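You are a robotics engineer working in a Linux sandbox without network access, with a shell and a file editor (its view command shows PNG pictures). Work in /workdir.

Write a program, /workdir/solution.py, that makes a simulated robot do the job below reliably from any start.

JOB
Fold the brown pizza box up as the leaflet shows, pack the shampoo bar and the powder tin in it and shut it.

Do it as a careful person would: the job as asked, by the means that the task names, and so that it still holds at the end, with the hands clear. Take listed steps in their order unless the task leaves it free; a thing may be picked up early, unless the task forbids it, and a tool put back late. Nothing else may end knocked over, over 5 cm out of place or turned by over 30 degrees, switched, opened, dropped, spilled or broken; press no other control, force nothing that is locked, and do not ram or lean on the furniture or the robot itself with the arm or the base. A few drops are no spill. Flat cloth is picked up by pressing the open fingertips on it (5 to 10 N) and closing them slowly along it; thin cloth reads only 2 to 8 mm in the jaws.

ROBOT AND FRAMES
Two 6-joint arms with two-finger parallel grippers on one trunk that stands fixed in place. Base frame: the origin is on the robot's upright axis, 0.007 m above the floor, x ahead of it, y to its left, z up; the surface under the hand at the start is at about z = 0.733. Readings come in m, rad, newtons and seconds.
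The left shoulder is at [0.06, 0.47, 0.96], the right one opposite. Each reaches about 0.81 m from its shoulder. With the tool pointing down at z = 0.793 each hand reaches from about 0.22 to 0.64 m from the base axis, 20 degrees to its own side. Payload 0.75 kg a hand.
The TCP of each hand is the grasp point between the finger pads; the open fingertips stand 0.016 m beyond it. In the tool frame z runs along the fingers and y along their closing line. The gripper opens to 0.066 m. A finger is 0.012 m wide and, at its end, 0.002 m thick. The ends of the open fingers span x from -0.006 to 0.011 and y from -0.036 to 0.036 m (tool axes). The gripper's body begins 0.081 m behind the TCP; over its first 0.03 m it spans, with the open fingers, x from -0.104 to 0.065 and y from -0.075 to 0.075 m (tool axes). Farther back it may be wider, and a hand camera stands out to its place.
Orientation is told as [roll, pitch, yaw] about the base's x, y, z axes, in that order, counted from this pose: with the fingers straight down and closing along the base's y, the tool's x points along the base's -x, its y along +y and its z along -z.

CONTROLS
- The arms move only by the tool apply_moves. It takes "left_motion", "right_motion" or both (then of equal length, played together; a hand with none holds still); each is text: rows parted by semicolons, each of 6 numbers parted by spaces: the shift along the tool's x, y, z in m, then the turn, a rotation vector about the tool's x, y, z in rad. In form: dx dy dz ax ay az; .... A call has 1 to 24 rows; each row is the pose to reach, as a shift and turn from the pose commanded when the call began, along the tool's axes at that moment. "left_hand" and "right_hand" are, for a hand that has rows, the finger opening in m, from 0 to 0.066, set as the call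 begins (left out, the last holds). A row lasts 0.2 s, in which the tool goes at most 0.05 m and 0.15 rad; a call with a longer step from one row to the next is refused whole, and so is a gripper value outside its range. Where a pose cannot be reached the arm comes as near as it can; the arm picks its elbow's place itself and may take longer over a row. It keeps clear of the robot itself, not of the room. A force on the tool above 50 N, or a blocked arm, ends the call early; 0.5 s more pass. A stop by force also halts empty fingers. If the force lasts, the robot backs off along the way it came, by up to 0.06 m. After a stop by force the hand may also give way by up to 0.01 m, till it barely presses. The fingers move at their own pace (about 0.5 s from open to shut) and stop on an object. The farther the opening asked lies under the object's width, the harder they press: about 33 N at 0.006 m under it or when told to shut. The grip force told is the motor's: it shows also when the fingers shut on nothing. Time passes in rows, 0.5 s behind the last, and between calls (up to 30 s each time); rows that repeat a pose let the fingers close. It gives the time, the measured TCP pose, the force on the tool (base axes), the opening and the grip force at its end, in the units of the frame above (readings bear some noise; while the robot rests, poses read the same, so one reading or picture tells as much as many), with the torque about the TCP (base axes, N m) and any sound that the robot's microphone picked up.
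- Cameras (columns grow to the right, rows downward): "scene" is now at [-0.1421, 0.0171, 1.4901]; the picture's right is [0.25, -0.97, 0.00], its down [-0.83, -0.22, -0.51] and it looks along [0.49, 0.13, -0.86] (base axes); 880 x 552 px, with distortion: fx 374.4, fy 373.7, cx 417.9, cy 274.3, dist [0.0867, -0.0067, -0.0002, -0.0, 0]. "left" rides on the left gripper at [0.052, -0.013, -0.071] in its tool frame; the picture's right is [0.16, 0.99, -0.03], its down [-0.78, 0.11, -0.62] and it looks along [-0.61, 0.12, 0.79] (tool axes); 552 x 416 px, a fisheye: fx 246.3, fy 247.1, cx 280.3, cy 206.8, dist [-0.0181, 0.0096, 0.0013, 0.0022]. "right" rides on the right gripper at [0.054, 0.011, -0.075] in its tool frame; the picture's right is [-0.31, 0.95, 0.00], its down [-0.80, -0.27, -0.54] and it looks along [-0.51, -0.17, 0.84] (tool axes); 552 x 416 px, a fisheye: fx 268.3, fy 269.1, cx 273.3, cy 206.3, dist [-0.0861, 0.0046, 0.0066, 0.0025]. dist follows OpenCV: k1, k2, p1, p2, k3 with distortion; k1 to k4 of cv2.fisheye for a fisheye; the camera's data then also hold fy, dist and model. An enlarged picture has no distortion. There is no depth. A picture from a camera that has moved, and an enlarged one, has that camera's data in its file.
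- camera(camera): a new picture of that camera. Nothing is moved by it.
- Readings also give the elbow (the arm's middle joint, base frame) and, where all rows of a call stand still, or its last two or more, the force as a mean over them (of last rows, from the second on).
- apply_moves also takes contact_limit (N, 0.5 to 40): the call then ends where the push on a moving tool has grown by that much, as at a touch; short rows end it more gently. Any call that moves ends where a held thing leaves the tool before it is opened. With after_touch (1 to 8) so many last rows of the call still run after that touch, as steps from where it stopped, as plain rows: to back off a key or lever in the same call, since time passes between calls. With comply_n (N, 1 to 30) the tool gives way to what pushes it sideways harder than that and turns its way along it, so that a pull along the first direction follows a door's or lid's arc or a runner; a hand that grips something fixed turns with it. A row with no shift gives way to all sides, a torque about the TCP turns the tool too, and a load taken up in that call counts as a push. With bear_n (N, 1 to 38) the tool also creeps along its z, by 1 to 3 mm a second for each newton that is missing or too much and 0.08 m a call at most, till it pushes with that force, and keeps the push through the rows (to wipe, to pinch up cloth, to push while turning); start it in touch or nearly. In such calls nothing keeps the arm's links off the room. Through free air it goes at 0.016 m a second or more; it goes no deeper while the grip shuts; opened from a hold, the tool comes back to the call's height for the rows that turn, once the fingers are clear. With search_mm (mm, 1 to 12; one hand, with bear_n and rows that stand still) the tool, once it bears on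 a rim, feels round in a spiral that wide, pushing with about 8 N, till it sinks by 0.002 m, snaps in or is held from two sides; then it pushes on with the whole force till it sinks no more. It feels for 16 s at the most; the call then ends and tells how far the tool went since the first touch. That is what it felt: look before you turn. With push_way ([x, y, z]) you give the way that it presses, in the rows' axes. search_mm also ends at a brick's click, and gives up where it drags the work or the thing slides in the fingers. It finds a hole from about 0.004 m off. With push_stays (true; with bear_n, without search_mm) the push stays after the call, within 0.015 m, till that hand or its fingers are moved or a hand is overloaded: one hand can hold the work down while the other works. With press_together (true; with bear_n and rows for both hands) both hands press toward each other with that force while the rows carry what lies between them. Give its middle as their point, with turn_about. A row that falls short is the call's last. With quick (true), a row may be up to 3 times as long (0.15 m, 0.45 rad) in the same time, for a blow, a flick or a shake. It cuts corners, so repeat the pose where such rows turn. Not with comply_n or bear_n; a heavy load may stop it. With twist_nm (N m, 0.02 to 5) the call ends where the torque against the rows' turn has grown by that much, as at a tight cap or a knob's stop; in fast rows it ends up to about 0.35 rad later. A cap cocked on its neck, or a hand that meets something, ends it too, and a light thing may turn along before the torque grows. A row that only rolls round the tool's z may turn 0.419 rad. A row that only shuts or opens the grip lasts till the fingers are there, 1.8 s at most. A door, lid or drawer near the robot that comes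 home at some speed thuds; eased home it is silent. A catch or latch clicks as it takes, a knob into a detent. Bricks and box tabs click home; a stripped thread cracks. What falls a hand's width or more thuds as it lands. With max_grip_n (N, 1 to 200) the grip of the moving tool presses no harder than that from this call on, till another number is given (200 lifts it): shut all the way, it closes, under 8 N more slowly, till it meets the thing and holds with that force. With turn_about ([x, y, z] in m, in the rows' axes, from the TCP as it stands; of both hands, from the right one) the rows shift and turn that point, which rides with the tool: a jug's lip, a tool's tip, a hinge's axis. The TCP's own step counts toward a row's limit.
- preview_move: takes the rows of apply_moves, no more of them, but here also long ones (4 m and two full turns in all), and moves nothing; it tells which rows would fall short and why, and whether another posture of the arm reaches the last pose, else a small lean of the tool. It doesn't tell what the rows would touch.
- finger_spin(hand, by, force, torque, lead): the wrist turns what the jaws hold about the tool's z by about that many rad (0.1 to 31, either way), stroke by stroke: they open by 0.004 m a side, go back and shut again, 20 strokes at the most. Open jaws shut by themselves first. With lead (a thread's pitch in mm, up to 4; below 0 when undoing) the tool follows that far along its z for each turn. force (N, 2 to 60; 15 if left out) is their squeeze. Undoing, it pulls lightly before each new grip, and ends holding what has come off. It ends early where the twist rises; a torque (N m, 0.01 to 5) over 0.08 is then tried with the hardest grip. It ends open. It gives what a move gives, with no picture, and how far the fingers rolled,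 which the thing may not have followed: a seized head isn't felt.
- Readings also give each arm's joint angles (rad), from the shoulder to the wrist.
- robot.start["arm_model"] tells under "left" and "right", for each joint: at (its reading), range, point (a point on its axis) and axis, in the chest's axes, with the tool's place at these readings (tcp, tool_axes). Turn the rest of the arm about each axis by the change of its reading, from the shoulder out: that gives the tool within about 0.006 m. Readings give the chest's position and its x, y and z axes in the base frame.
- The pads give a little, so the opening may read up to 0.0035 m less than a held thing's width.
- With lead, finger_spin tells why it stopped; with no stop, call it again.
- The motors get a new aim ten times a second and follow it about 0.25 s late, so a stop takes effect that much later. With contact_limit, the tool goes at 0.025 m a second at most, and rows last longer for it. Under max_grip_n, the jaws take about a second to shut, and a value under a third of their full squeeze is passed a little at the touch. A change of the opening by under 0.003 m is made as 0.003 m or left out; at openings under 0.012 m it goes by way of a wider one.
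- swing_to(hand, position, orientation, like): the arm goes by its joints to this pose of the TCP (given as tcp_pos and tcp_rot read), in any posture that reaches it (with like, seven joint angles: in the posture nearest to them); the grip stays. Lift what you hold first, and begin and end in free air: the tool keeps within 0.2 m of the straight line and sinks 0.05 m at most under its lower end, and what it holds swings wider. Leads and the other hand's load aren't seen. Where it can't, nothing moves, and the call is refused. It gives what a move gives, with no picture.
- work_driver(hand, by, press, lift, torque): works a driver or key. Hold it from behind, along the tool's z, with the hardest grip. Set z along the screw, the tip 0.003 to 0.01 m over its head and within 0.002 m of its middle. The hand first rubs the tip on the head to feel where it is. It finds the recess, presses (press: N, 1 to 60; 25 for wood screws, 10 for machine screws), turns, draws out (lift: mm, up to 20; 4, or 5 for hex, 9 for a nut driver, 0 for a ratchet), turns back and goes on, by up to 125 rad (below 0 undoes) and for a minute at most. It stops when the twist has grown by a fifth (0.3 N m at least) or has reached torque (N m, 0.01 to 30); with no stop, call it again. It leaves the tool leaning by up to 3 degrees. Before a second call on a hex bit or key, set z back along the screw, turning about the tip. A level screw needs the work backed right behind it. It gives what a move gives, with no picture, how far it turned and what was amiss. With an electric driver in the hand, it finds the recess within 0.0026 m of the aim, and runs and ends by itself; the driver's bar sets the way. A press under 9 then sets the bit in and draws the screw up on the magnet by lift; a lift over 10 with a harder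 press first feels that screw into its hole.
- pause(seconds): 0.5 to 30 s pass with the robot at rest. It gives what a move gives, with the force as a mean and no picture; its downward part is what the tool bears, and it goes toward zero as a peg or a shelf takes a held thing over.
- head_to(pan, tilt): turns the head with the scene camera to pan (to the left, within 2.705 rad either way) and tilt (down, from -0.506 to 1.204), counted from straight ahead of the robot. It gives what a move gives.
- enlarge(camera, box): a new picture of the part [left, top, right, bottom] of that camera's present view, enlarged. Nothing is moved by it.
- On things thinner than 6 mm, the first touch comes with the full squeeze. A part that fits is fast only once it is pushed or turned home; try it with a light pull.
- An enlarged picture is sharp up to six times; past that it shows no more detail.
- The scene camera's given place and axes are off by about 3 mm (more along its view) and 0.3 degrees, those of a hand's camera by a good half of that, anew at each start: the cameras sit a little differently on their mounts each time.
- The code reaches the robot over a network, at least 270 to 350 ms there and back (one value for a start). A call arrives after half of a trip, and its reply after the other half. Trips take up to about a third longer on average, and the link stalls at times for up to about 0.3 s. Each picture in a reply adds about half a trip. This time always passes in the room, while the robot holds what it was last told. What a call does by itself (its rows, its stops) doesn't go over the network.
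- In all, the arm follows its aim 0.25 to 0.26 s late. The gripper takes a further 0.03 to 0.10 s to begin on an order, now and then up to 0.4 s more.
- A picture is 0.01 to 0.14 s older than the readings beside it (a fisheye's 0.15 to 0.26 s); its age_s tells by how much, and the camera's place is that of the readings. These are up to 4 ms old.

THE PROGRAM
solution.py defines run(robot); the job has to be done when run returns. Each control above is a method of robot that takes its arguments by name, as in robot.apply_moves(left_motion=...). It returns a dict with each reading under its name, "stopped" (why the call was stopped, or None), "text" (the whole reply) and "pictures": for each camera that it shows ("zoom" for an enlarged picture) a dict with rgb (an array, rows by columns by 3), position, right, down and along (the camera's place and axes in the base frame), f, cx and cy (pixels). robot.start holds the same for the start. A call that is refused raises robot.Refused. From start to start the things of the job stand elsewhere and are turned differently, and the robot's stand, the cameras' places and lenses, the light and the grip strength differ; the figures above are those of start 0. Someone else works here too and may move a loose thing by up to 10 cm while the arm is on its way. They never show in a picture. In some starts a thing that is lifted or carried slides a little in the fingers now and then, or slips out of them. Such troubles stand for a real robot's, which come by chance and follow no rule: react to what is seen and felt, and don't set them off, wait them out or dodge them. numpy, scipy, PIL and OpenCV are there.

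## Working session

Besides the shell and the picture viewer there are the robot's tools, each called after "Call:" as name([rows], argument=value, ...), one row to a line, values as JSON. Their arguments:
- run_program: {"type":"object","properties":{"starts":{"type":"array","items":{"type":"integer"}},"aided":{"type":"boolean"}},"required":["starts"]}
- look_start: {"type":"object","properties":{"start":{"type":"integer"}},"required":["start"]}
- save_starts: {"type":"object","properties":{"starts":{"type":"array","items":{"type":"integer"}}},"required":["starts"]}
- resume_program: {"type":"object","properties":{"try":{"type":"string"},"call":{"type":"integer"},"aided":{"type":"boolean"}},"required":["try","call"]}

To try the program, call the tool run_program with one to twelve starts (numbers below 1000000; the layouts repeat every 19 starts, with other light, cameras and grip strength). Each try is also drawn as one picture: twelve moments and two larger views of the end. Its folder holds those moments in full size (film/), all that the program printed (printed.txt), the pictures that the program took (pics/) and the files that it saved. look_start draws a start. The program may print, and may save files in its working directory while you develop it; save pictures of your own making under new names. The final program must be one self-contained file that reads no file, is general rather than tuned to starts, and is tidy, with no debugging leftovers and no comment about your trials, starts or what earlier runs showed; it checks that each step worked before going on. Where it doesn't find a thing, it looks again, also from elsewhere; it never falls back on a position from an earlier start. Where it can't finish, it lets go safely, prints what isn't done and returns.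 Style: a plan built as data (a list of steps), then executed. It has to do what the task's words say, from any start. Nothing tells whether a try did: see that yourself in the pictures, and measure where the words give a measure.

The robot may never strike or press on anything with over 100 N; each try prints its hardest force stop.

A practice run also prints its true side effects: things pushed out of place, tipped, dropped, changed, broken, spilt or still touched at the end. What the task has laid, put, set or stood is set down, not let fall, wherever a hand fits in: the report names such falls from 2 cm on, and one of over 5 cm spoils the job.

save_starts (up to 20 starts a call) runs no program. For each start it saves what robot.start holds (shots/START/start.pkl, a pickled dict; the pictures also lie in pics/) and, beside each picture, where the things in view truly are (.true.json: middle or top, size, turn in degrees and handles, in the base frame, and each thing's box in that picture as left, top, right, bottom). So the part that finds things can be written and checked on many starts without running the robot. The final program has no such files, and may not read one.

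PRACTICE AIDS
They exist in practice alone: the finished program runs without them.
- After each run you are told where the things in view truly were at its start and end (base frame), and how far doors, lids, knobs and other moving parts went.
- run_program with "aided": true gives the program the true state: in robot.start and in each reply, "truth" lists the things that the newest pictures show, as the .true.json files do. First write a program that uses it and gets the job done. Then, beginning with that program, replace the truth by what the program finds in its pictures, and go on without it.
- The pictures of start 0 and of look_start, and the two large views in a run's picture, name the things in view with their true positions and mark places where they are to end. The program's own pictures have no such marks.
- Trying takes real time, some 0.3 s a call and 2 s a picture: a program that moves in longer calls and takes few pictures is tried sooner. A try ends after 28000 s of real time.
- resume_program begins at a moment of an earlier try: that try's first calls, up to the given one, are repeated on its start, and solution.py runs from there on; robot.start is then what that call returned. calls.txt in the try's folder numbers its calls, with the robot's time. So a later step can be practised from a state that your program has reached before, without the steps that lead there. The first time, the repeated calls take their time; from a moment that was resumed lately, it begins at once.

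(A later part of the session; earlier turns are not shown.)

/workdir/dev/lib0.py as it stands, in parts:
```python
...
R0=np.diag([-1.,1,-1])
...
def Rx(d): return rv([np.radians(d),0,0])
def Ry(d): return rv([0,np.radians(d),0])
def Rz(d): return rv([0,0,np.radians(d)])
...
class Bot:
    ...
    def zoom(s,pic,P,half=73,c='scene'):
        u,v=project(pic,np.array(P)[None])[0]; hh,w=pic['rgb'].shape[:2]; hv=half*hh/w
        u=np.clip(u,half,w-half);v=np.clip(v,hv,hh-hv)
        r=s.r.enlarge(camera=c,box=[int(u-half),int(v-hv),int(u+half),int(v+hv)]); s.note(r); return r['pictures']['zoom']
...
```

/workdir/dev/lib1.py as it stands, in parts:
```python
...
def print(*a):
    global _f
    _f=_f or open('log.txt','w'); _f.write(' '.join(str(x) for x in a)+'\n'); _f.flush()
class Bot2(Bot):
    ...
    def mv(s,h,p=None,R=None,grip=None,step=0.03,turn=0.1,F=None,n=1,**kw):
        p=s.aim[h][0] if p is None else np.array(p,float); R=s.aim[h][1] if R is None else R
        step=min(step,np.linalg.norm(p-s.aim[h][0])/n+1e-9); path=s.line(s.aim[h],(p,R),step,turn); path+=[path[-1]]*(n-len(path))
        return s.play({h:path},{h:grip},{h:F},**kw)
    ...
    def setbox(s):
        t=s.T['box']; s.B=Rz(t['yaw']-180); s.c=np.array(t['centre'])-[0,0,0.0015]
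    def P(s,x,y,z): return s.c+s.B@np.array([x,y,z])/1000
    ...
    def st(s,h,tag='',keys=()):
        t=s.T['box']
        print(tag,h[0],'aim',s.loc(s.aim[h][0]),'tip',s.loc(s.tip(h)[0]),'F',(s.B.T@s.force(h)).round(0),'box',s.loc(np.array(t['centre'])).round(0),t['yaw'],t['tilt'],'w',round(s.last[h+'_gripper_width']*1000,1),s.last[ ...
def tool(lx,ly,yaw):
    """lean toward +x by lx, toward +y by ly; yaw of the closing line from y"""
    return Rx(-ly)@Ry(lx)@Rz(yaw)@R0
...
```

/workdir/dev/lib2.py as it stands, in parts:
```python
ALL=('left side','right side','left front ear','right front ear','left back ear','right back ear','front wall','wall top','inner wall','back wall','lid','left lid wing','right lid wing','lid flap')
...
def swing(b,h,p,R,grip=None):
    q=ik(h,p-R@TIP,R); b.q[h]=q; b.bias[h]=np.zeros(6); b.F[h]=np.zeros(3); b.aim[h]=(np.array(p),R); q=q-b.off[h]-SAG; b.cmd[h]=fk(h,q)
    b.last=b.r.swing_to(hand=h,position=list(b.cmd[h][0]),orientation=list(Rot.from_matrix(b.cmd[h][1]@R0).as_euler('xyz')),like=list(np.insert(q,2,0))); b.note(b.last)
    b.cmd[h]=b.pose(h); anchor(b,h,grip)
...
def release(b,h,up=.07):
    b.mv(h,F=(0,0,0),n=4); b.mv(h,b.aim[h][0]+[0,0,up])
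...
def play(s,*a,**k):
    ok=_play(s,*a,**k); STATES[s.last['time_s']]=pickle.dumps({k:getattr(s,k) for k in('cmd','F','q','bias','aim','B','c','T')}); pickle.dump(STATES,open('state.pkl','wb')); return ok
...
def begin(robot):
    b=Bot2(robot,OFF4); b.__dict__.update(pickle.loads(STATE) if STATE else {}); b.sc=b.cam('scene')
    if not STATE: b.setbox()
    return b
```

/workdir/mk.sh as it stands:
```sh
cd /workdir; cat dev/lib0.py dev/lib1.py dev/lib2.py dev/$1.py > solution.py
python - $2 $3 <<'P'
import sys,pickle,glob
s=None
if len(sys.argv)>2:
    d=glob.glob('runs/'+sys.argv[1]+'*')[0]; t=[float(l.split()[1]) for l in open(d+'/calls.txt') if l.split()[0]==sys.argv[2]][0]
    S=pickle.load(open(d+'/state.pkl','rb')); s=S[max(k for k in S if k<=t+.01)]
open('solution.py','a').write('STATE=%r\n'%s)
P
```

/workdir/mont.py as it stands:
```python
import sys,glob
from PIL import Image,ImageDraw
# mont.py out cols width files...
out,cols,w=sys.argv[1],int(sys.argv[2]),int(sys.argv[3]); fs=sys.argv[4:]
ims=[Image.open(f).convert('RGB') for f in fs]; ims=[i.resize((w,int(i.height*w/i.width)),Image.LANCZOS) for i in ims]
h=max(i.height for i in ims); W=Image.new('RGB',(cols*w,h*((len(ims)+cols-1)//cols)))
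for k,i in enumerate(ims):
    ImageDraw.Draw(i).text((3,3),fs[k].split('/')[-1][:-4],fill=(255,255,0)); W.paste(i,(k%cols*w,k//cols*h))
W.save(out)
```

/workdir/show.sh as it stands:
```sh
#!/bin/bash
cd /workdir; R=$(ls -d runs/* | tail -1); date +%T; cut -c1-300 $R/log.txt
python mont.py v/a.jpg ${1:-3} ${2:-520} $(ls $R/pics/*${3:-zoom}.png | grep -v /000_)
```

```bash
cd /workdir && cat >> dev/lib2.py <<'E'
def lean(az,l,spin=0):
    """hand body displaced toward azimuth az by l degrees; spin 0: fisheye on the upper side"""
    return Rz(az)@Ry(l)@Rz(spin)@R0
E
cat > dev/e17.py <<'E'
def run(robot):
    b=begin(robot); P=b.P; h='right'; l='left'; K=ALL[:4]+ALL[6:9]; b.setbox()
    def low(y,z): return P(-55,y,z),lean(122,40,0)
    b.mv(l,P(-25,44,54),F=(0,0,-2),n=3)
    b.mv(l,*low(44,53),F=(0,0,-3),n=3); b.st(l,'ease',K)
    at=lambda sx,x,z:(P(sx*(81.5+x),-40,z),b.B@tool(0,-25,-90))
    b.mv(h,grip=.05,F=(0,0,0),n=4); b.st(h,'open',K); b.mv(h,*at(1,5,75))
    b.mv(h,*at(-1,5,75)); b.mv(h,*at(-1,5,14)); b.mv(h,*at(-1,0,14),grip=0,max_grip_n=20,n=7); b.mv(h,F=(0,0,-8),max_grip_n=200,grip=0,n=3); b.st(h,'gripped',K)
    b.mv(l,*low(44,59),F=(0,0,-2),n=3); b.st(l,'lift',K)
    b.mv(l,*low(44,46),F=(0,0,-3),n=5); b.st(l,'press',K)
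    b.mv(h,grip=.05,F=(0,0,0),n=4); b.mv(h,*at(-1,5,75)); b.st(h,'up',K); b.setbox()
    at=lambda y,z,l=0:(P(45,y,z),b.B@tool(10,l,0))
    b.mv(h,P(45,-40,80)); swing(b,h,*at(10,80,-10),grip=.04); b.mv(h,*at(65,68)); b.st(h,'over',K)
    b.mv(h,*at(65,30),step=.008); b.st(h,'down',K)
    b.mv(l,b.aim[l][0]+[0,0,.03],F=(0,0,0),step=.01);b.mv(l,b.aim[l][0]+[-.05,.12,.04]); b.st(l,'off',K)
    b.mv(h,*at(68,22),grip=.026,n=4); b.st(h,'in',K)
    b.zoom(b.sc,P(0,50,40),73)
    b.mv(h,*at(71,16),grip=.018,n=4); b.st(h,'in',K)
    b.mv(h,*at(73,14),grip=.0,max_grip_n=15,n=6); b.st(h,'shut',K)
    b.mv(h,*at(73,14),grip=.0,max_grip_n=200,n=4); b.st(h,'shut',K)
    b.mv(h,*at(71,14),grip=.02,n=4); b.st(h,'open',K)
    b.zoom(b.sc,P(0,50,40),73)
E
./mk.sh e17 020 221 && python dev/dry.py
```

```text
call 3 left {'joint': np.float64(0.001)} [ 1.15  0.87  1.2  -0.22  0.34  3.05]
dry ok
```

```bash
cd /workdir && sed -i 's/Rz(spin)@R0/Rz(spin+180)@R0/; s/fisheye on the upper/fisheye on the lower/' dev/lib2.py && ./mk.sh e17 020 221 && python dev/dry.py
```

```text
dry ok
```

Call:
resume_program(try="020_start4", call=221, aided=true)

```text
start 4: the program ran to its end; ended at 602 s after 27 calls; force stops 0; side effects: trial box front is still touched; trial box inner is still touched; picture: runs/024_start4/film.png
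truly, at the start (base frame, m): brown pizza box middle [0.344, -0.149, 0.746], turned 175.0 degrees; shampoo bar middle [0.433, 0.139, 0.759], turned 73.0 degrees; brown pizza box inside top [0.344, -0.151, 0.748], turned 175.0 degrees; powder tin middle [0.422, 0.228, 0.759], turned 35.0 degrees; brown pizza box right side middle [0.239, -0.14, 0.746], turned to -0.0 degrees (shut 90.0, open 0.0); brown pizza box front wall middle [0.353, -0.049, 0.746], turned to -0.0 degrees (shut 90.0, open 0.0); brown pizza box inner wall middle [0.358, 0.005, 0.746], turned to 0.0 degrees (shut 90.0, open 0.0); brown pizza box back wall middle [0.335, -0.25, 0.746], turned to -0.0 degrees (shut 90.0, open 0.0); brown pizza box right front ear middle [0.248, -0.038, 0.746], turned to -0.0 degrees (shut 90.0, open 0.0); brown pizza box wall top middle [0.356, -0.022, 0.746], turned to -0.0 degrees (shut 90.0, open 0.0); brown pizza box left side middle [0.449, -0.159, 0.746], turned to -0.0 degrees (shut 90.0, open 0.0); brown pizza box right back ear middle [0.23, -0.24, 0.746], turned to 0.0 degrees (shut 90.0, open 0.0); brown pizza box left front ear middle [0.458, -0.057, 0.746], turned to -0.0 degrees (shut 90.0, open 0.0); brown pizza box left back ear middle [0.44, -0.259, 0.746], turned to 0.0 degrees (shut 90.0, open 0.0); goods tray middle [0.444, 0.186, 0.751], turned 0.0 degrees; brown pizza box lid middle [0.326, -0.345, 0.746], turned to 0.0 degrees (shut 90.0, open 0.0)
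truly, at the end (base frame, m): brown pizza box middle [0.412, -0.167, 0.746], turned -166.0 degrees; shampoo bar middle [0.433, 0.139, 0.759], turned 73.0 degrees; brown pizza box inside top [0.413, -0.169, 0.748], turned -166.0 degrees; brown pizza box inner wall middle [0.397, -0.107, 0.772], turned to 68.3 degrees (shut 90.0, open 0.0); brown pizza box front wall middle [0.393, -0.093, 0.771], turned to 88.7 degrees (shut 90.0, open 0.0); brown pizza box wall top middle [0.394, -0.096, 0.794], turned to 92.4 degrees (shut 90.0, open 0.0); brown pizza box left side middle [0.492, -0.147, 0.771], turned to 89.4 degrees (shut 90.0, open 0.0); brown pizza box right front ear middle [0.343, -0.109, 0.771], turned to 89.5 degrees (shut 90.0, open 0.0); brown pizza box right side middle [0.333, -0.188, 0.771], turned to 89.4 degrees (shut 90.0, open 0.0); brown pizza box left back ear middle [0.489, -0.235, 0.771], turned to 65.3 degrees (shut 90.0, open 0.0); brown pizza box back wall middle [0.437, -0.265, 0.746], turned to 0.0 degrees (shut 90.0, open 0.0); brown pizza box right back ear middle [0.378, -0.263, 0.771], turned to 67.0 degrees (shut 90.0, open 0.0); brown pizza box lid middle [0.461, -0.358, 0.746], turned to -0.0 degrees (shut 90.0, open 0.0); leaflet middle [0.714, -0.154, 0.878], turned -95.0 degrees; brown pizza box left lid wing middle [0.554, -0.337, 0.746], turned to 0.2 degrees (shut 90.0, open 0.0); goods tray middle [0.444, 0.186, 0.751], turned 0.0 degrees
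truly, parts that move: brown pizza box right side turns from 90 (shut) to 0 (open) degrees: -0 at the start, -0 to 90.5 on the way, 89.4 at the end; brown pizza box front wall turns from 90 (shut) to 0 (open) degrees: -0 at the start, -0 to 90.6 on the way, 88.7 at the end; brown pizza box inner wall turns from 90 (shut) to 0 (open) degrees: 0 at the start, 0 to 68.3 on the way, 68.3 at the end; brown pizza box back wall turns from 90 (shut) to 0 (open) degrees: -0 at the start, -0 to -0 on the way, 0 at the end; brown pizza box right front ear turns from 90 (shut) to 0 (open) degrees: -0 at the start, -0 to 133.9 on the way, 89.5 at the end; brown pizza box wall top turns from 90 (shut) to 0 (open) degrees: -0 at the start, -0 to 95.4 on the way, 92.4 at the end; brown pizza box left side turns from 90 (shut) to 0 (open) degrees: -0 at the start, -0 to 89.8 on the way, 89.4 at the end; brown pizza box right back ear turns from 90 (shut) to 0 (open) degrees: 0 at the start, 0 to 67.5 on the way, 67 at the end
```

```bash
cd /workdir && ./show.sh 2 600
```

```text
09:26:15
ease l aim [-55.  44.  53.] tip [-37.4  46.8  60.1] F [ 4. -9.  3.] box [0. 0. 2.] -173.0 0 w 0.0 18.1 [89.5, 82.4, 89.2, 110.8, 84.3, 73.6, 15.2]
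open r aim [ 79.5 -35.7  14. ] tip [ 82.  -35.1  14.3] F [ 3. -1. -4.] box [-12.  -5.   2.] -173.0 0 w 49.8 0.0 [86.1, 82.5, 89.2, 111.0, 84.6, 73.5, 15.2]
gripped r aim [-81.5 -40.   14. ] tip [-81.9 -39.3  15. ] F [-4. -0. 13.] box [-5.  3.  2.] -166.0 0 w 3.2 20.5 [86.2, 88.5, 89.8, 89.2, 84.8, 74.7, 15.4]
lift l aim [-55.  44.  59.] tip [-52.4  45.5  58.6] F [ 0.  1. -1.] box [-5.  3.  2.] -166.0 0 w 0.0 18.2 [86.0, 88.5, 88.7, 89.0, 82.5, 76.9, 15.3]
press l aim [-55.  44.  46.] tip [-54.7  41.4  51.4] F [ 1. -2.  7.] box [-4.  2.  2.] -167.0 0 w 0.0 18.2 [88.5, 88.5, 89.2, 89.2, 84.7, 86.2, 19.0]
up r aim [-86.5 -40.   75. ] tip [-82.9 -40.3  75.9] F [ 1. -1. -4.] box [-4.  2.  2.] -167.0 0 w 49.9 0.2 [89.0, 89.0, 89.2, 89.2, 85.0, 88.6, 19.1]
anchor r 583.1 [ 0.9  2.4 -0. ]
over r aim [45. 65. 68.] tip [42.1 68.3 67.6] F [-9. -5.  2.] box [0. 0. 2.] -167.0 0 w 40.0 0.0 [89.6, 89.6, 89.3, 89.3, 85.3, 91.6, 19.1]
down r aim [45. 65. 30.] tip [43.1 68.9 34.1] F [-1. -1.  6.] box [0. 1. 2.] -167.0 0 w 40.0 0.7 [89.5, 89.5, 89.4, 89.4, 87.2, 90.6, 40.1]
off l aim [-68.4 174.8 116. ] tip [-69.  172.8 119.1] F [-0. -7. -4.] box [-1.  8.  2.] -168.0 0 w 0.0 18.0 [89.6, 89.6, 89.4, 89.4, 86.9, 90.5, 36.3]
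STOP stopped in row 4 (right hand): the held thing left the tool; the commanded pose is now the measured one
['stopped in row 4 (right hand): the held thing left the tool; the commanded pose is now the measured one']
in r aim [45. 68. 22.] tip [45.9 70.8 23.3] F [7. 3. 1.] box [2. 6. 2.] -166.0 0 w 26.7 1.2 [89.7, 89.7, 89.5, 89.5, 88.3, 94.9, 53.1]
in r aim [45. 71. 16.] tip [47.8 72.  23.4] F [-6. -6.  5.] box [5. 3. 2.] -166.0 0 w 19.1 5.6 [89.8, 89.8, 89.5, 89.5, 88.7, 95.4, 64.0]
shut r aim [45. 73. 14.] tip [48.1 72.4 23.4] F [-9. -6.  7.] box [5. 4. 2.] -166.0 0 w 18.7 13.3 [89.8, 89.8, 89.5, 89.5, 88.7, 95.3, 64.2]
shut r aim [45. 73. 14.] tip [48.3 72.6 23.5] F [-9. -5.  7.] box [5. 4. 2.] -166.0 0 w 18.1 23.2 [89.5, 89.5, 89.5, 89.5, 88.7, 93.2, 67.2]
open r aim [45. 71. 14.] tip [46.9 72.4 19.5] F [ 8.  5. -0.] box [4. 4. 2.] -166.0 0 w 20.3 3.7 [89.4, 89.4, 89.5, 89.5, 88.7, 92.4, 68.3]
```

View /workdir/v/a.jpg

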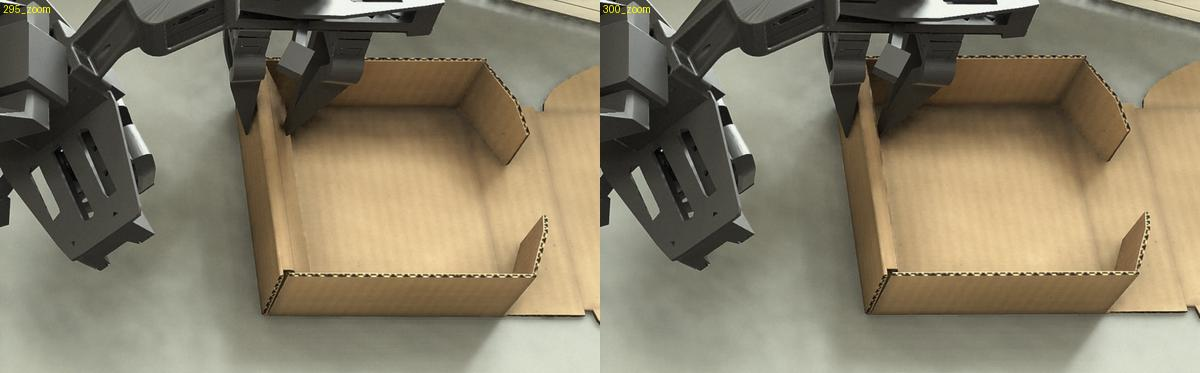

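```bash
cd /workdir && tail -2 runs/024_start4/calls.txt; cat > dev/e18.py <<'E'
def run(robot):
    b=begin(robot); P=b.P; h='right'; l='left'; K=ALL[:4]+ALL[6:9]; b.setbox()
    at=lambda y,z,l=0:(P(45,y,z),b.B@tool(10,l,0))
    b.mv(h,*at(66,14),grip=.03,n=4); b.st(h,'open',K)
    b.mv(h,*at(66,7),grip=.03,F=(0,0,-3),n=4); b.st(h,'low',K)
    for i in range(3):
        b.mv(h,*at(70,7),grip=.0,F=(0,0,0),max_grip_n=200,n=4); b.st(h,'shut',K)
        b.mv(h,*at(72,8),grip=.0,n=4); b.st(h,'shut',K)
        w=b.last['right_gripper_width']
        b.mv(h,*at(72,7),grip=w+.004,n=4); b.st(h,'open',K)
    b.zoom(b.sc,P(0,50,40),73)
E
./mk.sh e18 024 247 && python dev/dry.py
```

```text
247 601.3 s apply_moves
248 601.7 s enlarge
dry ok
```

Call:
resume_program(try="024_start4", call=247, aided=true)

```text
start 4: the program ran to its end; ended at 621 s after 13 calls; force stops 0; side effects: none; picture: runs/025_start4/film.png
truly, at the start (base frame, m): brown pizza box middle [0.344, -0.149, 0.746], turned 175.0 degrees; shampoo bar middle [0.433, 0.139, 0.759], turned 73.0 degrees; brown pizza box inside top [0.344, -0.151, 0.748], turned 175.0 degrees; powder tin middle [0.422, 0.228, 0.759], turned 35.0 degrees; brown pizza box right side middle [0.239, -0.14, 0.746], turned to -0.0 degrees (shut 90.0, open 0.0); brown pizza box front wall middle [0.353, -0.049, 0.746], turned to -0.0 degrees (shut 90.0, open 0.0); brown pizza box inner wall middle [0.358, 0.005, 0.746], turned to 0.0 degrees (shut 90.0, open 0.0); brown pizza box back wall middle [0.335, -0.25, 0.746], turned to -0.0 degrees (shut 90.0, open 0.0); brown pizza box right front ear middle [0.248, -0.038, 0.746], turned to -0.0 degrees (shut 90.0, open 0.0); brown pizza box wall top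 middle [0.356, -0.022, 0.746], turned to -0.0 degrees (shut 90.0, open 0.0); brown pizza box left side middle [0.449, -0.159, 0.746], turned to -0.0 degrees (shut 90.0, open 0.0); brown pizza box right back ear middle [0.23, -0.24, 0.746], turned to 0.0 degrees (shut 90.0, open 0.0); brown pizza box left front ear middle [0.458, -0.057, 0.746], turned to -0.0 degrees (shut 90.0, open 0.0); brown pizza box left back ear middle [0.44, -0.259, 0.746], turned to 0.0 degrees (shut 90.0, open 0.0); goods tray middle [0.444, 0.186, 0.751], turned 0.0 degrees; brown pizza box lid middle [0.326, -0.345, 0.746], turned to 0.0 degrees (shut 90.0, open 0.0)
truly, at the end (base frame, m): brown pizza box middle [0.414, -0.165, 0.746], turned -166.0 degrees; shampoo bar middle [0.433, 0.139, 0.759], turned 73.0 degrees; brown pizza box inside top [0.414, -0.167, 0.748], turned -166.0 degrees; brown pizza box inner wall middle [0.397, -0.098, 0.773], turned to 108.3 degrees (shut 90.0, open 0.0); brown pizza box front wall middle [0.395, -0.091, 0.771], turned to 89.7 degrees (shut 90.0, open 0.0); brown pizza box wall top middle [0.396, -0.094, 0.796], turned to 69.9 degrees (shut 90.0, open 0.0); brown pizza box left side middle [0.493, -0.145, 0.771], turned to 88.3 degrees (shut 90.0, open 0.0); brown pizza box right front ear middle [0.344, -0.107, 0.771], turned to 89.6 degrees (shut 90.0, open 0.0); brown pizza box right side middle [0.334, -0.186, 0.771], turned to 88.3 degrees (shut 90.0, open 0.0); brown pizza box left back ear middle [0.491, -0.233, 0.771], turned to 65.1 degrees (shut 90.0, open 0.0); brown pizza box back wall middle [0.439, -0.263, 0.746], turned to -0.2 degrees (shut 90.0, open 0.0); brown pizza box right back ear middle [0.379, -0.261, 0.771], turned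 to 66.9 degrees (shut 90.0, open 0.0); goods tray middle [0.444, 0.186, 0.751], turned 0.0 degrees; leaflet middle [0.714, -0.154, 0.878], turned -95.0 degrees; brown pizza box lid middle [0.462, -0.355, 0.746], turned to 0.2 degrees (shut 90.0, open 0.0); brown pizza box left lid wing middle [0.556, -0.335, 0.746], turned to 0.2 degrees (shut 90.0, open 0.0)
truly, parts that move: brown pizza box right side turns from 90 (shut) to 0 (open) degrees: -0 at the start, -0 to 90.5 on the way, 88.3 at the end; brown pizza box front wall turns from 90 (shut) to 0 (open) degrees: -0 at the start, -0 to 90.6 on the way, 89.7 at the end; brown pizza box inner wall turns from 90 (shut) to 0 (open) degrees: 0 at the start, 0 to 108.3 on the way, 108.3 at the end; brown pizza box back wall turns from 90 (shut) to 0 (open) degrees: -0 at the start, -0.8 to 0.1 on the way, -0.2 at the end; brown pizza box right front ear turns from 90 (shut) to 0 (open) degrees: -0 at the start, -0 to 133.9 on the way, 89.6 at the end; brown pizza box wall top turns from 90 (shut) to 0 (open) degrees: -0 at the start, -0 to 95.4 on the way, 69.9 at the end; brown pizza box left side turns from 90 (shut) to 0 (open) degrees: -0 at the start, -0 to 89.8 on the way, 88.3 at the end; brown pizza box right back ear turns from 90 (shut) to 0 (open) degrees: 0 at the start, 0 to 67.5 on the way, 66.9 at the end
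```

```bash
cd /workdir && ./show.sh 2 600
```

```text
09:29:05
open r aim [45. 66. 14.] tip [46.1 66.4 18.4] F [-10.  -5.   2.] box [3. 2. 2.] -165.0 0 w 28.6 1.7 [89.1, 89.1, 89.5, 89.5, 87.9, 87.2, 63.0]
low r aim [45. 66.  7.] tip [44.7 65.7  7.6] F [-0. -0.  4.] box [2. 2. 2.] -165.0 0 w 28.2 1.4 [89.1, 89.1, 89.5, 89.6, 88.5, 90.7, 66.2]
shut r aim [45. 70.  7.] tip [46.3 70.8  9.9] F [-5. -2.  1.] box [ 2. -3.  4.] -166.0 1 w 8.5 19.2 [88.5, 88.5, 89.6, 89.6, 89.8, 73.2, 107.0]
shut r aim [45. 72.  8.] tip [45.8 71.9 10.7] F [-10.  -7.   1.] box [ 2. -2.  4.] -166.0 0 w 8.4 19.5 [88.5, 88.5, 89.6, 89.6, 89.8, 73.3, 107.0]
open r aim [45. 72.  7.] tip [46.5 73.5 10.8] F [-4. -3.  2.] box [2. 2. 2.] -166.0 0 w 12.4 0.1 [88.4, 88.3, 89.6, 89.6, 89.7, 69.9, 108.3]
shut r aim [45. 70.  7.] tip [45.8 72.6 10.7] F [11.  7. -0.] box [ 1. -0.  2.] -166.0 0 w 8.3 23.5 [88.4, 88.4, 89.6, 89.6, 89.9, 72.8, 107.4]
shut r aim [45. 72.  8.] tip [46.9 73.6 14.8] F [-10.  -7.   1.] box [2. 0. 6.] -166.0 0 w 8.3 23.0 [88.4, 88.4, 89.6, 89.6, 89.9, 72.6, 107.6]
open r aim [45. 72.  7.] tip [47.  73.5 11.3] F [-6. -4.  1.] box [2. 2. 2.] -166.0 0 w 12.3 0.1 [88.3, 88.3, 89.6, 89.6, 89.7, 69.9, 108.3]
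shut r aim [45. 70.  7.] tip [46.4 72.9 11.1] F [10.  7.  1.] box [ 2. -0.  2.] -166.0 0 w 8.3 23.2 [88.5, 88.4, 89.6, 89.6, 89.9, 73.1, 107.2]
shut r aim [45. 72.  8.] tip [46.5 73.1 13.8] F [-10.  -7.   0.] box [2. 0. 4.] -166.0 0 w 8.3 22.7 [88.5, 88.5, 89.6, 89.6, 89.8, 72.9, 107.3]
open r aim [45. 72.  7.] tip [47.3 73.7 10.5] F [-7. -3.  2.] box [2. 2. 2.] -166.0 0 w 12.3 0.1 [88.3, 88.3, 89.6, 89.6, 89.7, 69.9, 108.3]
```

```bash
cd /workdir && cat dev/lay.py && python dev/lay.py
```

```text
import sys; sys.path.insert(0,'dev')
from lib0 import *
import json
ims=[]
for i in range(19):
    T={}
    for c in ('scene','left','right'):
        for t in json.load(open(f'shots/{i}/pics/000_{c}.true.json'))['things']: T[t['name']]=t
    if i==0: print(list(T))
    s=pickle.load(open(f'shots/{i}/start.pkl','rb')); m=s['pictures']['scene']; z=T['brown pizza box']['centre'][2]
    k=300
    Y,X=np.meshgrid(0.55-np.arange(int(1.33*k))/k,0.85-np.arange(int(.8*k))/k)
    u=project(m,np.stack([X,Y,0*X+z],-1)).astype('f'); im=cv2.remap(m['rgb'][...,::-1].copy(),u[...,0],u[...,1],cv2.INTER_LINEAR)
    px=lambda p:(int((0.55-p[1])*k),int((0.85-p[0])*k))
    for h in H:
        for r in(.59,.76): cv2.circle(im,px(SH[h]),int(r*k),(255,0,0) if h=='left' else (0,0,255),1)
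    for n,t in T.items():
        if 'size' in t and 'yaw' in t and (n=='brown pizza box' or 'pizza' not in n):
            c=np.array(t['centre']);R=Rz(t['yaw']);S=np.array(t['size'])/2
            cv2.polylines(im,[np.array([px(c+R@(S*[a,b,0])) for a,b in((1,1),(1,-1),(-1,-1),(-1,1))])],True,(0,255,255),1)
    cv2.putText(im,str(i),(3,15),0,.6,(0,255,0),2); ims.append(im)
ims.append(0*im)
cv2.imwrite('v/a.jpg',np.vstack([np.hstack(ims[j:j+4]) for j in range(0,20,4)]))
['brown pizza box', 'shampoo bar', 'brown pizza box inside', 'powder tin', 'brown pizza box back wall', 'brown pizza box lid', 'brown pizza box left back ear', 'brown pizza box right front ear', 'brown pizza box right back ear', 'brown pizza box left lid wing', 'brown pizza box right lid wing', 'brown pizza box right side', 'brown pizza box left side', 'brown pizza box lid flap', 'goods tray', 'brown pizza box front wall']
```

View /workdir/v/a.jpg

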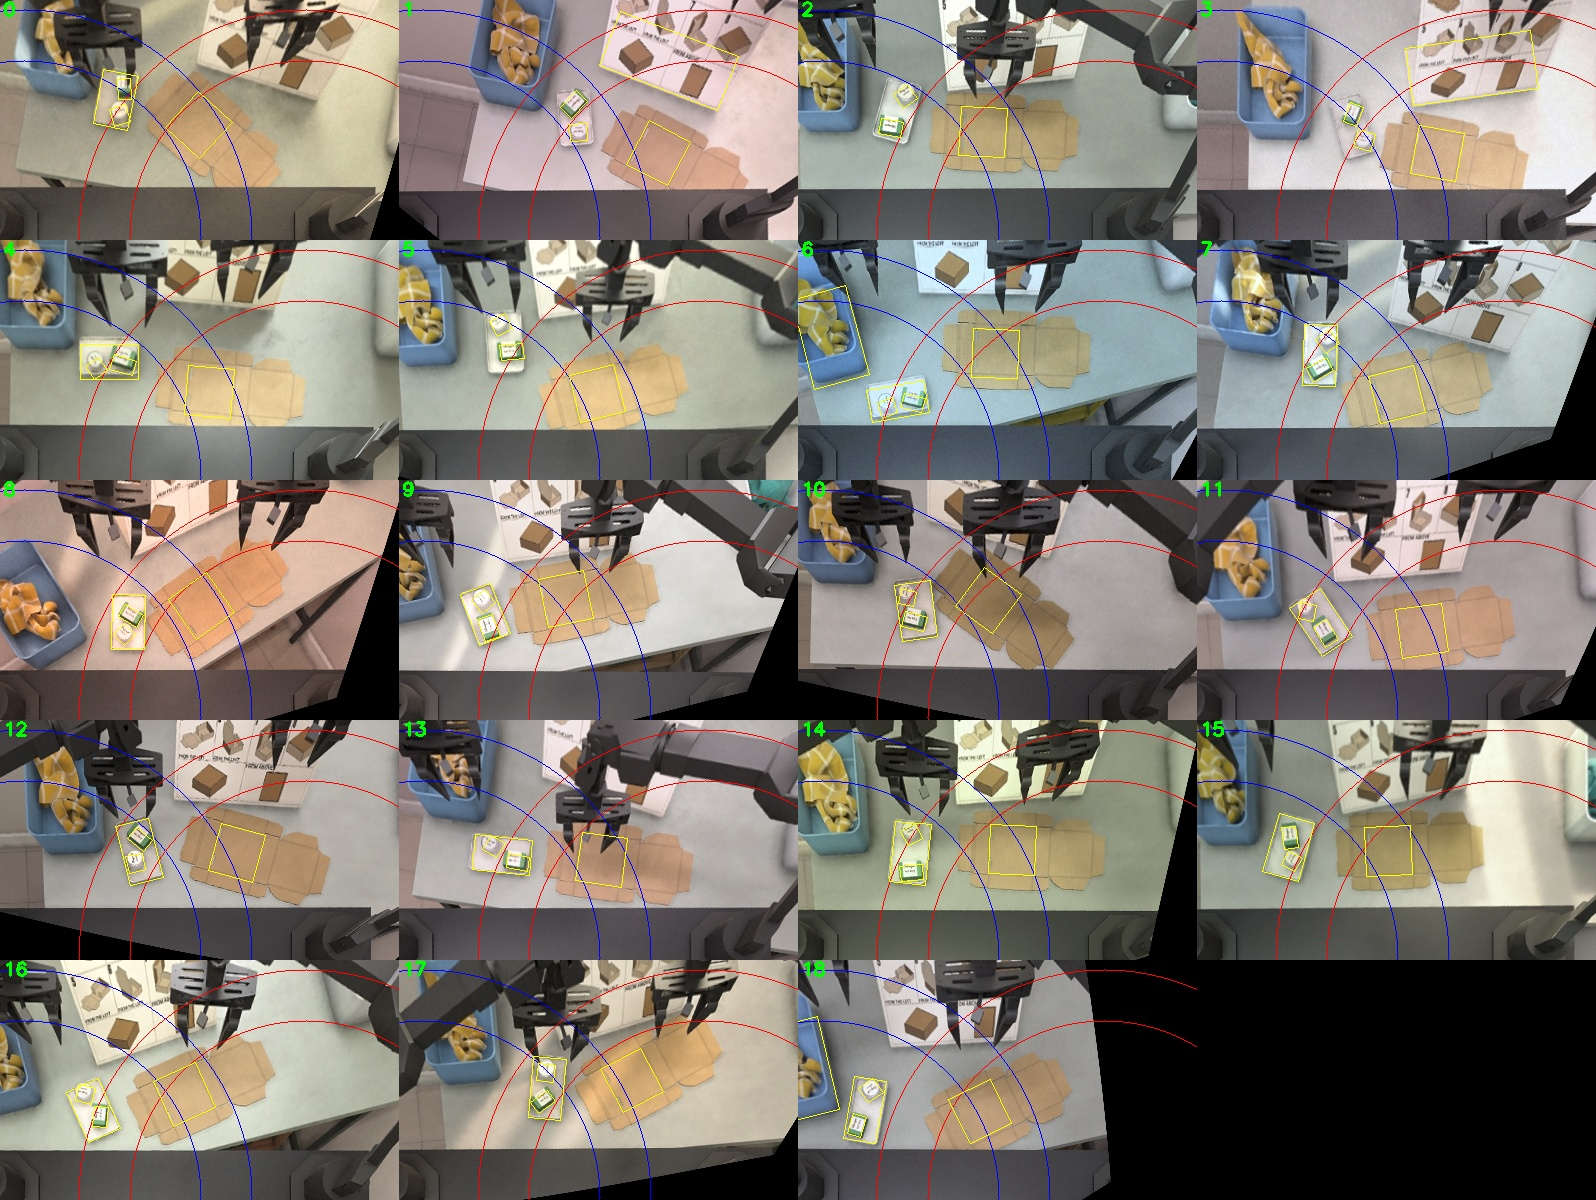

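```bash
cd /workdir && tail -2 runs/025_start4/calls.txt; cat > dev/e19.py <<'E'
def run(robot):
    b=begin(robot); P=b.P; h='right'; l='left'; K=ALL[:2]+ALL[6:9]; b.setbox()
    b.mv(l,b.aim[l][0]+[-.05,.1,.1])
    at=lambda y,z,l=0:(P(45,y,z),b.B@tool(10,l,0))
    b.mv(h,*at(73,14),grip=.03,n=3); b.mv(h,*at(73,75)); b.st(h,'up',K)
    swing(b,h,P(0,71,75),b.B@tool(0,0,-90),grip=.05); b.mv(h,P(0,71,54),step=.007)
    for F in(8,16,26):
        b.mv(h,P(0,71,52),F=(0,0,-F),n=4); b.st(h,F,K); 
    print(b.last['text'][:1500])
    release(b,h,.025); b.st(h,'off',K); b.setbox()
    swing(b,h,P(0,73,75),b.B@tool(0,0,0),grip=.04); b.mv(h,P(0,73,18)); b.mv(h,grip=0,n=4)
    o=np.array([0,-76.6,1.5]); K=ALL[4:]
    def tip(a): return P(*(o+Rx(a)@(np.array([0,73,18])-o))),b.B@Rx(a)@R0
    for a in(0,30,60):
        b.play({h:[tip(x) for x in np.linspace(a,a+30,10)]}); b.st(h,a+30,K)
    b.mv(h,*tip(95),n=3); b.st(h,95,K)
    b.zoom(b.sc,P(0,-100,60),120)
    robot.pause(seconds=8)
    b.play({h:[tip(x) for x in np.linspace(95,0,24)]}); b.st(h,0,K)
    b.mv(h,grip=.04,n=3); b.mv(h,P(0,73,90)); b.st(h,'up',K)
    b.zoom(b.sc,P(0,-100,60),120)
E
./mk.sh e19 025 259 && python dev/dry.py
```

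```text
259 620.1 s apply_moves
260 620.5 s enlarge
dry ok
```

Call:
resume_program(try="025_start4", call=259, aided=true)

```text
start 4: the program ran to its end; ended at 675 s after 26 calls; force stops 0; side effects: none; picture: runs/026_start4/film.png
truly, at the start (base frame, m): brown pizza box middle [0.344, -0.149, 0.746], turned 175.0 degrees; shampoo bar middle [0.433, 0.139, 0.759], turned 73.0 degrees; brown pizza box inside top [0.344, -0.151, 0.748], turned 175.0 degrees; powder tin middle [0.422, 0.228, 0.759], turned 35.0 degrees; brown pizza box right side middle [0.239, -0.14, 0.746], turned to -0.0 degrees (shut 90.0, open 0.0); brown pizza box front wall middle [0.353, -0.049, 0.746], turned to -0.0 degrees (shut 90.0, open 0.0); brown pizza box inner wall middle [0.358, 0.005, 0.746], turned to 0.0 degrees (shut 90.0, open 0.0); brown pizza box back wall middle [0.335, -0.25, 0.746], turned to -0.0 degrees (shut 90.0, open 0.0); brown pizza box right front ear middle [0.248, -0.038, 0.746], turned to -0.0 degrees (shut 90.0, open 0.0); brown pizza box wall top middle [0.356, -0.022, 0.746], turned to -0.0 degrees (shut 90.0, open 0.0); brown pizza box left side middle [0.449, -0.159, 0.746], turned to -0.0 degrees (shut 90.0, open 0.0); brown pizza box right back ear middle [0.23, -0.24, 0.746], turned to 0.0 degrees (shut 90.0, open 0.0); brown pizza box left front ear middle [0.458, -0.057, 0.746], turned to -0.0 degrees (shut 90.0, open 0.0); brown pizza box left back ear middle [0.44, -0.259, 0.746], turned to 0.0 degrees (shut 90.0, open 0.0); goods tray middle [0.444, 0.186, 0.751], turned 0.0 degrees; brown pizza box lid middle [0.326, -0.345, 0.746], turned to 0.0 degrees (shut 90.0, open 0.0)
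truly, at the end (base frame, m): brown pizza box middle [0.414, -0.164, 0.747], turned -166.0 degrees; shampoo bar middle [0.433, 0.139, 0.759], turned 73.0 degrees; brown pizza box inside top [0.415, -0.165, 0.748], turned -166.0 degrees; powder tin middle [0.422, 0.228, 0.759], turned 35.0 degrees; brown pizza box wall top middle [0.397, -0.092, 0.795], turned to 78.9 degrees (shut 90.0, open 0.0); brown pizza box inner wall middle [0.398, -0.096, 0.772], turned to 100.1 degrees (shut 90.0, open 0.0); brown pizza box front wall middle [0.396, -0.089, 0.771], turned to 89.5 degrees (shut 90.0, open 0.0); brown pizza box right front ear middle [0.346, -0.105, 0.771], turned to 89.6 degrees (shut 90.0, open 0.0); brown pizza box left side middle [0.494, -0.144, 0.771], turned to 88.7 degrees (shut 90.0, open 0.0); brown pizza box right side middle [0.335, -0.183, 0.771], turned to 88.7 degrees (shut 90.0, open 0.0); brown pizza box left back ear middle [0.491, -0.232, 0.771], turned to 65.5 degrees (shut 90.0, open 0.0); brown pizza box right back ear middle [0.379, -0.258, 0.771], turned to 67.9 degrees (shut 90.0, open 0.0); brown pizza box back wall middle [0.439, -0.262, 0.747], turned to -0.5 degrees (shut 90.0, open 0.0); brown pizza box lid middle [0.461, -0.352, 0.767], turned to 16.8 degrees (shut 90.0, open 0.0); brown pizza box left lid wing middle [0.554, -0.331, 0.768], turned to 0.5 degrees (shut 90.0, open 0.0); brown pizza box right lid wing middle [0.369, -0.377, 0.768], turned to 0.5 degrees (shut 90.0, open 0.0)
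truly, parts that move: brown pizza box right side turns from 90 (shut) to 0 (open) degrees: -0 at the start, -0 to 89.4 on the way, 88.7 at the end; brown pizza box front wall turns from 90 (shut) to 0 (open) degrees: -0 at the start, -0 to 90.6 on the way, 89.5 at the end; brown pizza box inner wall turns from 90 (shut) to 0 (open) degrees: 0 at the start, 0 to 108.3 on the way, 100.1 at the end; brown pizza box back wall turns from 90 (shut) to 0 (open) degrees: -0 at the start, -0.8 to 11.1 on the way, -0.5 at the end; brown pizza box right front ear turns from 90 (shut) to 0 (open) degrees: -0 at the start, -0 to 90 on the way, 89.6 at the end; brown pizza box wall top turns from 90 (shut) to 0 (open) degrees: -0 at the start, -0 to 92.4 on the way, 78.9 at the end; brown pizza box left side turns from 90 (shut) to 0 (open) degrees: -0 at the start, -0 to 89.4 on the way, 88.7 at the end; brown pizza box right back ear turns from 90 (shut) to 0 (open) degrees: 0 at the start, 0 to 70.2 on the way, 67.9 at the end
```

```bash
cd /workdir && ./show.sh 2 600
```

```text
09:33:31
up r aim [45. 73. 75.] tip [46.4 73.5 75.1] F [ 2.  0. -3.] box [0. 0. 2.] -166.0 0 w 30.3 0.0 [88.3, 88.3, 89.7, 69.9, 108.3]
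anchor r 629.7 [-2.1  2.7  8.6]
8 r aim [-0. 71. 52.] tip [-2.9 74.4 53.3] F [ 3.  2. 14.] box [0. 0. 2.] -166.0 0 w 49.8 0.0 [88.3, 88.3, 89.7, 70.0, 108.1]
16 r aim [-0. 71. 52.] tip [-3.  74.3 53.2] F [-4. -1. 19.] box [0. 0. 2.] -166.0 0 w 50.1 0.1 [88.3, 88.3, 89.7, 70.2, 107.9]
26 r aim [-0. 71. 52.] tip [-3.1 74.3 53.1] F [-4. -1. 26.] box [0. 0. 2.] -166.0 0 w 50.1 0.1 [88.3, 88.3, 89.7, 70.4, 107.6]
time_s: 636.3
left_tcp_pos: [0.2454, 0.0826, 0.9777]
left_tcp_rot: [0.026, -0.719, -1.059]
left_contact_force: [2.6, -4.8, -0.8]
left_moment: [-0.1, -0.03, -0.02]
left_gripper_width: 0.0
left_gripper_force: 17.7
left_joint angles: [1.171, -0.093, 0.0, 2.135, -0.26, 0.398, 0.325]
left_elbow: [0.0721, 0.441, 1.264]
right_tcp_pos: [0.3925, -0.0946, 0.8163]
right_tcp_rot: [-0.007, 0.044, -1.375]
right_contact_force: [-3.5, -1.7, 25.8]
right_moment: [0.13, -0.47, -0.02]
right_gripper_width: 0.0501
right_gripper_force: 0.1
right_joint angles: [0.831, 0.67, 0.0, 1.395, 0.045, 1.056, 2.182]
right_elbow: [0.2172, -0.298, 1.1578]
right joints allow a turn about the tool's z of: [0.873, -5.236]
chest position: [-0.0003, 0.0, 0.9601]
chest axes: [[1.0, 0.0, 0.0003], [0.0, 1.0, -0.0001], [-0.0003, 0.0001, 1.0]]
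head pan, tilt: [0.239, 1.129]
stops so far: 1, the hardest at 50 N
off r aim [-0. 71. 77.] tip [-3.4 73.9 76.9] F [ 1.  1. -3.] box [0. 0. 2.] -166.0 0 w 50.3 0.2 [88.3, 88.3, 89.7, 70.1, 107.8]
anchor r 643.0 [ 0.7 -0.2 -1.5]
30 r aim [ 0.  44.7 90.6] tip [ 0.3 44.6 92.1] F [ 8.  2. -1.] box [ -0. -14.  48.] -166.0 25 w 8.9 22.9 [65.2, 66.9, 90.5, 77.9, 102.5, 9.0, 15.6, 0.2, 0.5]
['heard: click, click']
60 r aim [  0.  -16.1 139.3] tip [  0.8  -8.5 148.7] F [ 1.  3. 11.] box [ -1. -48.  86.] -166.0 46 w 13.5 23.1 [65.7, 67.0, 90.5, 79.4, 101.0, 9.3, 36.5, 0.2, 0.5]
90 r aim [ -0.  -93.1 151.1] tip [  4.6 -83.  168.5] F [-4.  4. 20.] box [   4. -116.   98.] -164.0 55 w 29.5 23.0 [66.6, 67.6, 90.6, 79.4, 101.0, 9.9, 44.7, 0.2, 0.5, 0.0]
95 r aim [  -0.  -106.1  149.1] tip [  5.  -98.1 163.9] F [-3.  5. 18.] box [   6. -134.   94.] -163.0 51 w 34.0 22.9 [67.0, 67.9, 90.6, 79.1, 101.3, 10.0, 41.4, 0.2, 0.5, 0.0]
0 r aim [ 0. 73. 18.] tip [ 2.8 74.9 22.9] F [-7. -5.  7.] box [0. 1. 2.] -166.0 0 w 8.5 23.3 [65.5, 67.9, 89.6, 79.0, 101.4, -0.5, 16.8, 0.5, 0.5, 0.0]
up r aim [ 0. 73. 90.] tip [ 0.2 72.1 90. ] F [ 0.  1. -3.] box [0. 1. 2.] -166.0 0 w 39.4 0.1 [65.5, 67.9, 89.5, 78.9, 100.1, -0.5, 16.8, 0.5, 0.5, 0.0]
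```

View /workdir/v/a.jpg

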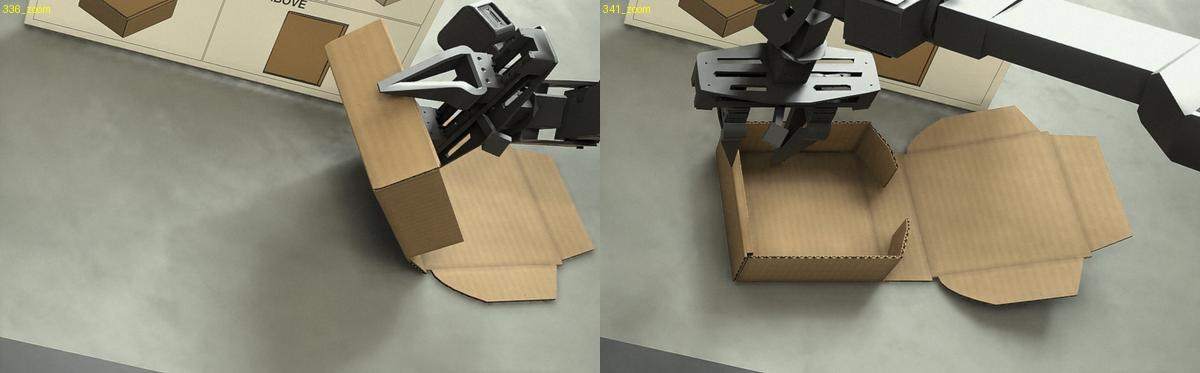

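```bash
cd /workdir && cat > dev/e20.py <<'E'
def run(robot):
    b=begin(robot); P=b.P; h='right'; l='left'; K=ALL[:2]+ALL[6:9]; b.setbox()
    at=lambda y,z,l=0:(P(45,y,z),b.B@tool(10,l,0))
    for N in (10,200):
        b.mv(h,*at(73,26),grip=.016,n=3); b.mv(h,grip=0,max_grip_n=N,n=5); b.st(h,'shut',K)
        b.mv(h,*at(73,16),F=(0,0,-min(N,22)*1.2),n=6); b.st(h,N,K); print({k:v for k,v in b.last.items() if not k.startswith(('left','right','text','truth','pict','chest'))})
    b.mv(h,grip=.04,F=(0,0,0),max_grip_n=200,n=3); b.mv(h,*at(73,75)); b.st(h,'up',K); b.setbox(); K=ALL[4:6]+ALL[9:11]
    at=lambda y,z,l=0:(P(0,y,z),b.B@tool(0,l,-90))
    b.mv(h,P(0,-60,90))
    swing(b,h,*at(-120,75,-15),grip=.066); b.mv(h,*at(-120,9,-15)); b.mv(h,*at(-86,9,-15),step=.008); b.mv(h,*at(-86,2,-15),F=(0,0,-15),n=4); b.st(h,'pin',K); b.setbox()
    o=np.array([0,-76.6,1.5]); r=np.array([-10,78,35])-o
    def tip(a,d=0): return P(*(o+Rx(a)@(r+[0,d,0]))),b.B@tool(0,45,-90)
    swing(b,l,tip(0,25)[0]+[0,0,.04],tip(0)[1],grip=.04); b.mv(l,*tip(0,15)); b.mv(l,*tip(0),F=b.B@[0,-4,-1],n=4); b.st(l,'touch',K)
    def both(a0,a1):
        A=np.linspace(a0,a1,int(abs(a1-a0)/3)+1)
        b.play({l:[tip(a) for a in A],h:[at(-86,2+a/30,-min(42,15+a*.6)) for a in A]},F={l:b.B@Rx(a1)@[0,-4,0]}); b.st(l,a1,K)
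    for a in(0,18,36,54): both(a,a+18)
    b.zoom(b.sc,P(0,-60,60),120)
    both(72,36); both(36,0)
    b.mv(l,*tip(0,25),F=(0,0,0),n=3); b.mv(h,F=(0,0,0),n=3); b.mv(h,*at(-86,8,-20),grip=0,n=4); b.mv(h,*at(-86,90,-10)); b.st(h,'off',K)
    b.zoom(b.sc,P(0,-100,60),120)
E
./mk.sh e20 025 259 && python dev/dry.py
```

```text
Traceback (most recent call last):
  File "/workdir/dev/dry.py", line 35, in <module>
    run(Fake()); print('dry ok')
    ~~~^^^^^^^^
  File "<string>", line 315, in run
  File "<string>", line 314, in both
  File "<string>", line 290, in play
  File "<string>", line 97, in play
RuntimeError: unreachable left [ 0.4093 -0.1873  0.8939]
```

```bash
cd /workdir && python - <<'P'
s=open('dev/e20.py').read()
s=s.replace("np.array([-10,78,35])","np.array([-20,78,25])").replace("b.B@tool(0,45,-90)","lean(115,45+a/5)").replace("grip=.04); b.mv(l","grip=0.); b.mv(l")
open('dev/e20.py','w').write(s)
P
./mk.sh e20 025 259 && python dev/dry.py
```

```text
dry ok
```

Call:
resume_program(try="025_start4", call=259, aided=true)

```text
start 4: the program ran to its end; ended at 677 s after 31 calls; force stops 0; side effects: none; picture: runs/027_start4/film.png
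truly, at the start (base frame, m): brown pizza box middle [0.344, -0.149, 0.746], turned 175.0 degrees; shampoo bar middle [0.433, 0.139, 0.759], turned 73.0 degrees; brown pizza box inside top [0.344, -0.151, 0.748], turned 175.0 degrees; powder tin middle [0.422, 0.228, 0.759], turned 35.0 degrees; brown pizza box right side middle [0.239, -0.14, 0.746], turned to -0.0 degrees (shut 90.0, open 0.0); brown pizza box front wall middle [0.353, -0.049, 0.746], turned to -0.0 degrees (shut 90.0, open 0.0); brown pizza box inner wall middle [0.358, 0.005, 0.746], turned to 0.0 degrees (shut 90.0, open 0.0); brown pizza box back wall middle [0.335, -0.25, 0.746], turned to -0.0 degrees (shut 90.0, open 0.0); brown pizza box right front ear middle [0.248, -0.038, 0.746], turned to -0.0 degrees (shut 90.0, open 0.0); brown pizza box wall top middle [0.356, -0.022, 0.746], turned to -0.0 degrees (shut 90.0, open 0.0); brown pizza box left side middle [0.449, -0.159, 0.746], turned to -0.0 degrees (shut 90.0, open 0.0); brown pizza box right back ear middle [0.23, -0.24, 0.746], turned to 0.0 degrees (shut 90.0, open 0.0); brown pizza box left front ear middle [0.458, -0.057, 0.746], turned to -0.0 degrees (shut 90.0, open 0.0); brown pizza box left back ear middle [0.44, -0.259, 0.746], turned to 0.0 degrees (shut 90.0, open 0.0); goods tray middle [0.444, 0.186, 0.751], turned 0.0 degrees; brown pizza box lid middle [0.326, -0.345, 0.746], turned to 0.0 degrees (shut 90.0, open 0.0)
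truly, at the end (base frame, m): brown pizza box middle [0.436, -0.134, 0.746], turned -165.0 degrees; shampoo bar middle [0.433, 0.139, 0.759], turned 73.0 degrees; brown pizza box inside top [0.436, -0.135, 0.748], turned -165.0 degrees; powder tin middle [0.422, 0.228, 0.759], turned 35.0 degrees; brown pizza box right front ear middle [0.366, -0.076, 0.771], turned to 89.6 degrees (shut 90.0, open 0.0); brown pizza box front wall middle [0.416, -0.059, 0.771], turned to 89.6 degrees (shut 90.0, open 0.0); brown pizza box wall top middle [0.417, -0.063, 0.795], turned to 75.1 degrees (shut 90.0, open 0.0); brown pizza box inner wall middle [0.418, -0.066, 0.772], turned to 103.7 degrees (shut 90.0, open 0.0); brown pizza box right back ear middle [0.403, -0.229, 0.771], turned to 68.3 degrees (shut 90.0, open 0.0); brown pizza box right side middle [0.357, -0.155, 0.771], turned to 88.6 degrees (shut 90.0, open 0.0); brown pizza box back wall middle [0.462, -0.231, 0.748], turned to 4.8 degrees (shut 90.0, open 0.0); brown pizza box left back ear middle [0.513, -0.2, 0.771], turned to 65.7 degrees (shut 90.0, open 0.0); brown pizza box lid middle [0.487, -0.322, 0.764], turned to 6.4 degrees (shut 90.0, open 0.0); brown pizza box right lid wing middle [0.396, -0.349, 0.765], turned to 0.9 degrees (shut 90.0, open 0.0); brown pizza box left side middle [0.515, -0.112, 0.771], turned to 88.6 degrees (shut 90.0, open 0.0); brown pizza box left lid wing middle [0.58, -0.3, 0.765], turned to 0.4 degrees (shut 90.0, open 0.0)
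truly, parts that move: brown pizza box right side turns from 90 (shut) to 0 (open) degrees: -0 at the start, -0 to 88.7 on the way, 88.6 at the end; brown pizza box front wall turns from 90 (shut) to 0 (open) degrees: -0 at the start, -0 to 90.6 on the way, 89.6 at the end; brown pizza box inner wall turns from 90 (shut) to 0 (open) degrees: 0 at the start, 0 to 110.5 on the way, 103.7 at the end; brown pizza box back wall turns from 90 (shut) to 0 (open) degrees: -0 at the start, -0.3 to 57.9 on the way, 4.8 at the end; brown pizza box right front ear turns from 90 (shut) to 0 (open) degrees: -0 at the start, -0 to 90.5 on the way, 89.6 at the end; brown pizza box wall top turns from 90 (shut) to 0 (open) degrees: -0 at the start, -0 to 80.7 on the way, 75.1 at the end; brown pizza box left side turns from 90 (shut) to 0 (open) degrees: -0 at the start, -0 to 88.7 on the way, 88.6 at the end; brown pizza box right back ear turns from 90 (shut) to 0 (open) degrees: 0 at the start, 0 to 100.6 on the way, 68.3 at the end
```

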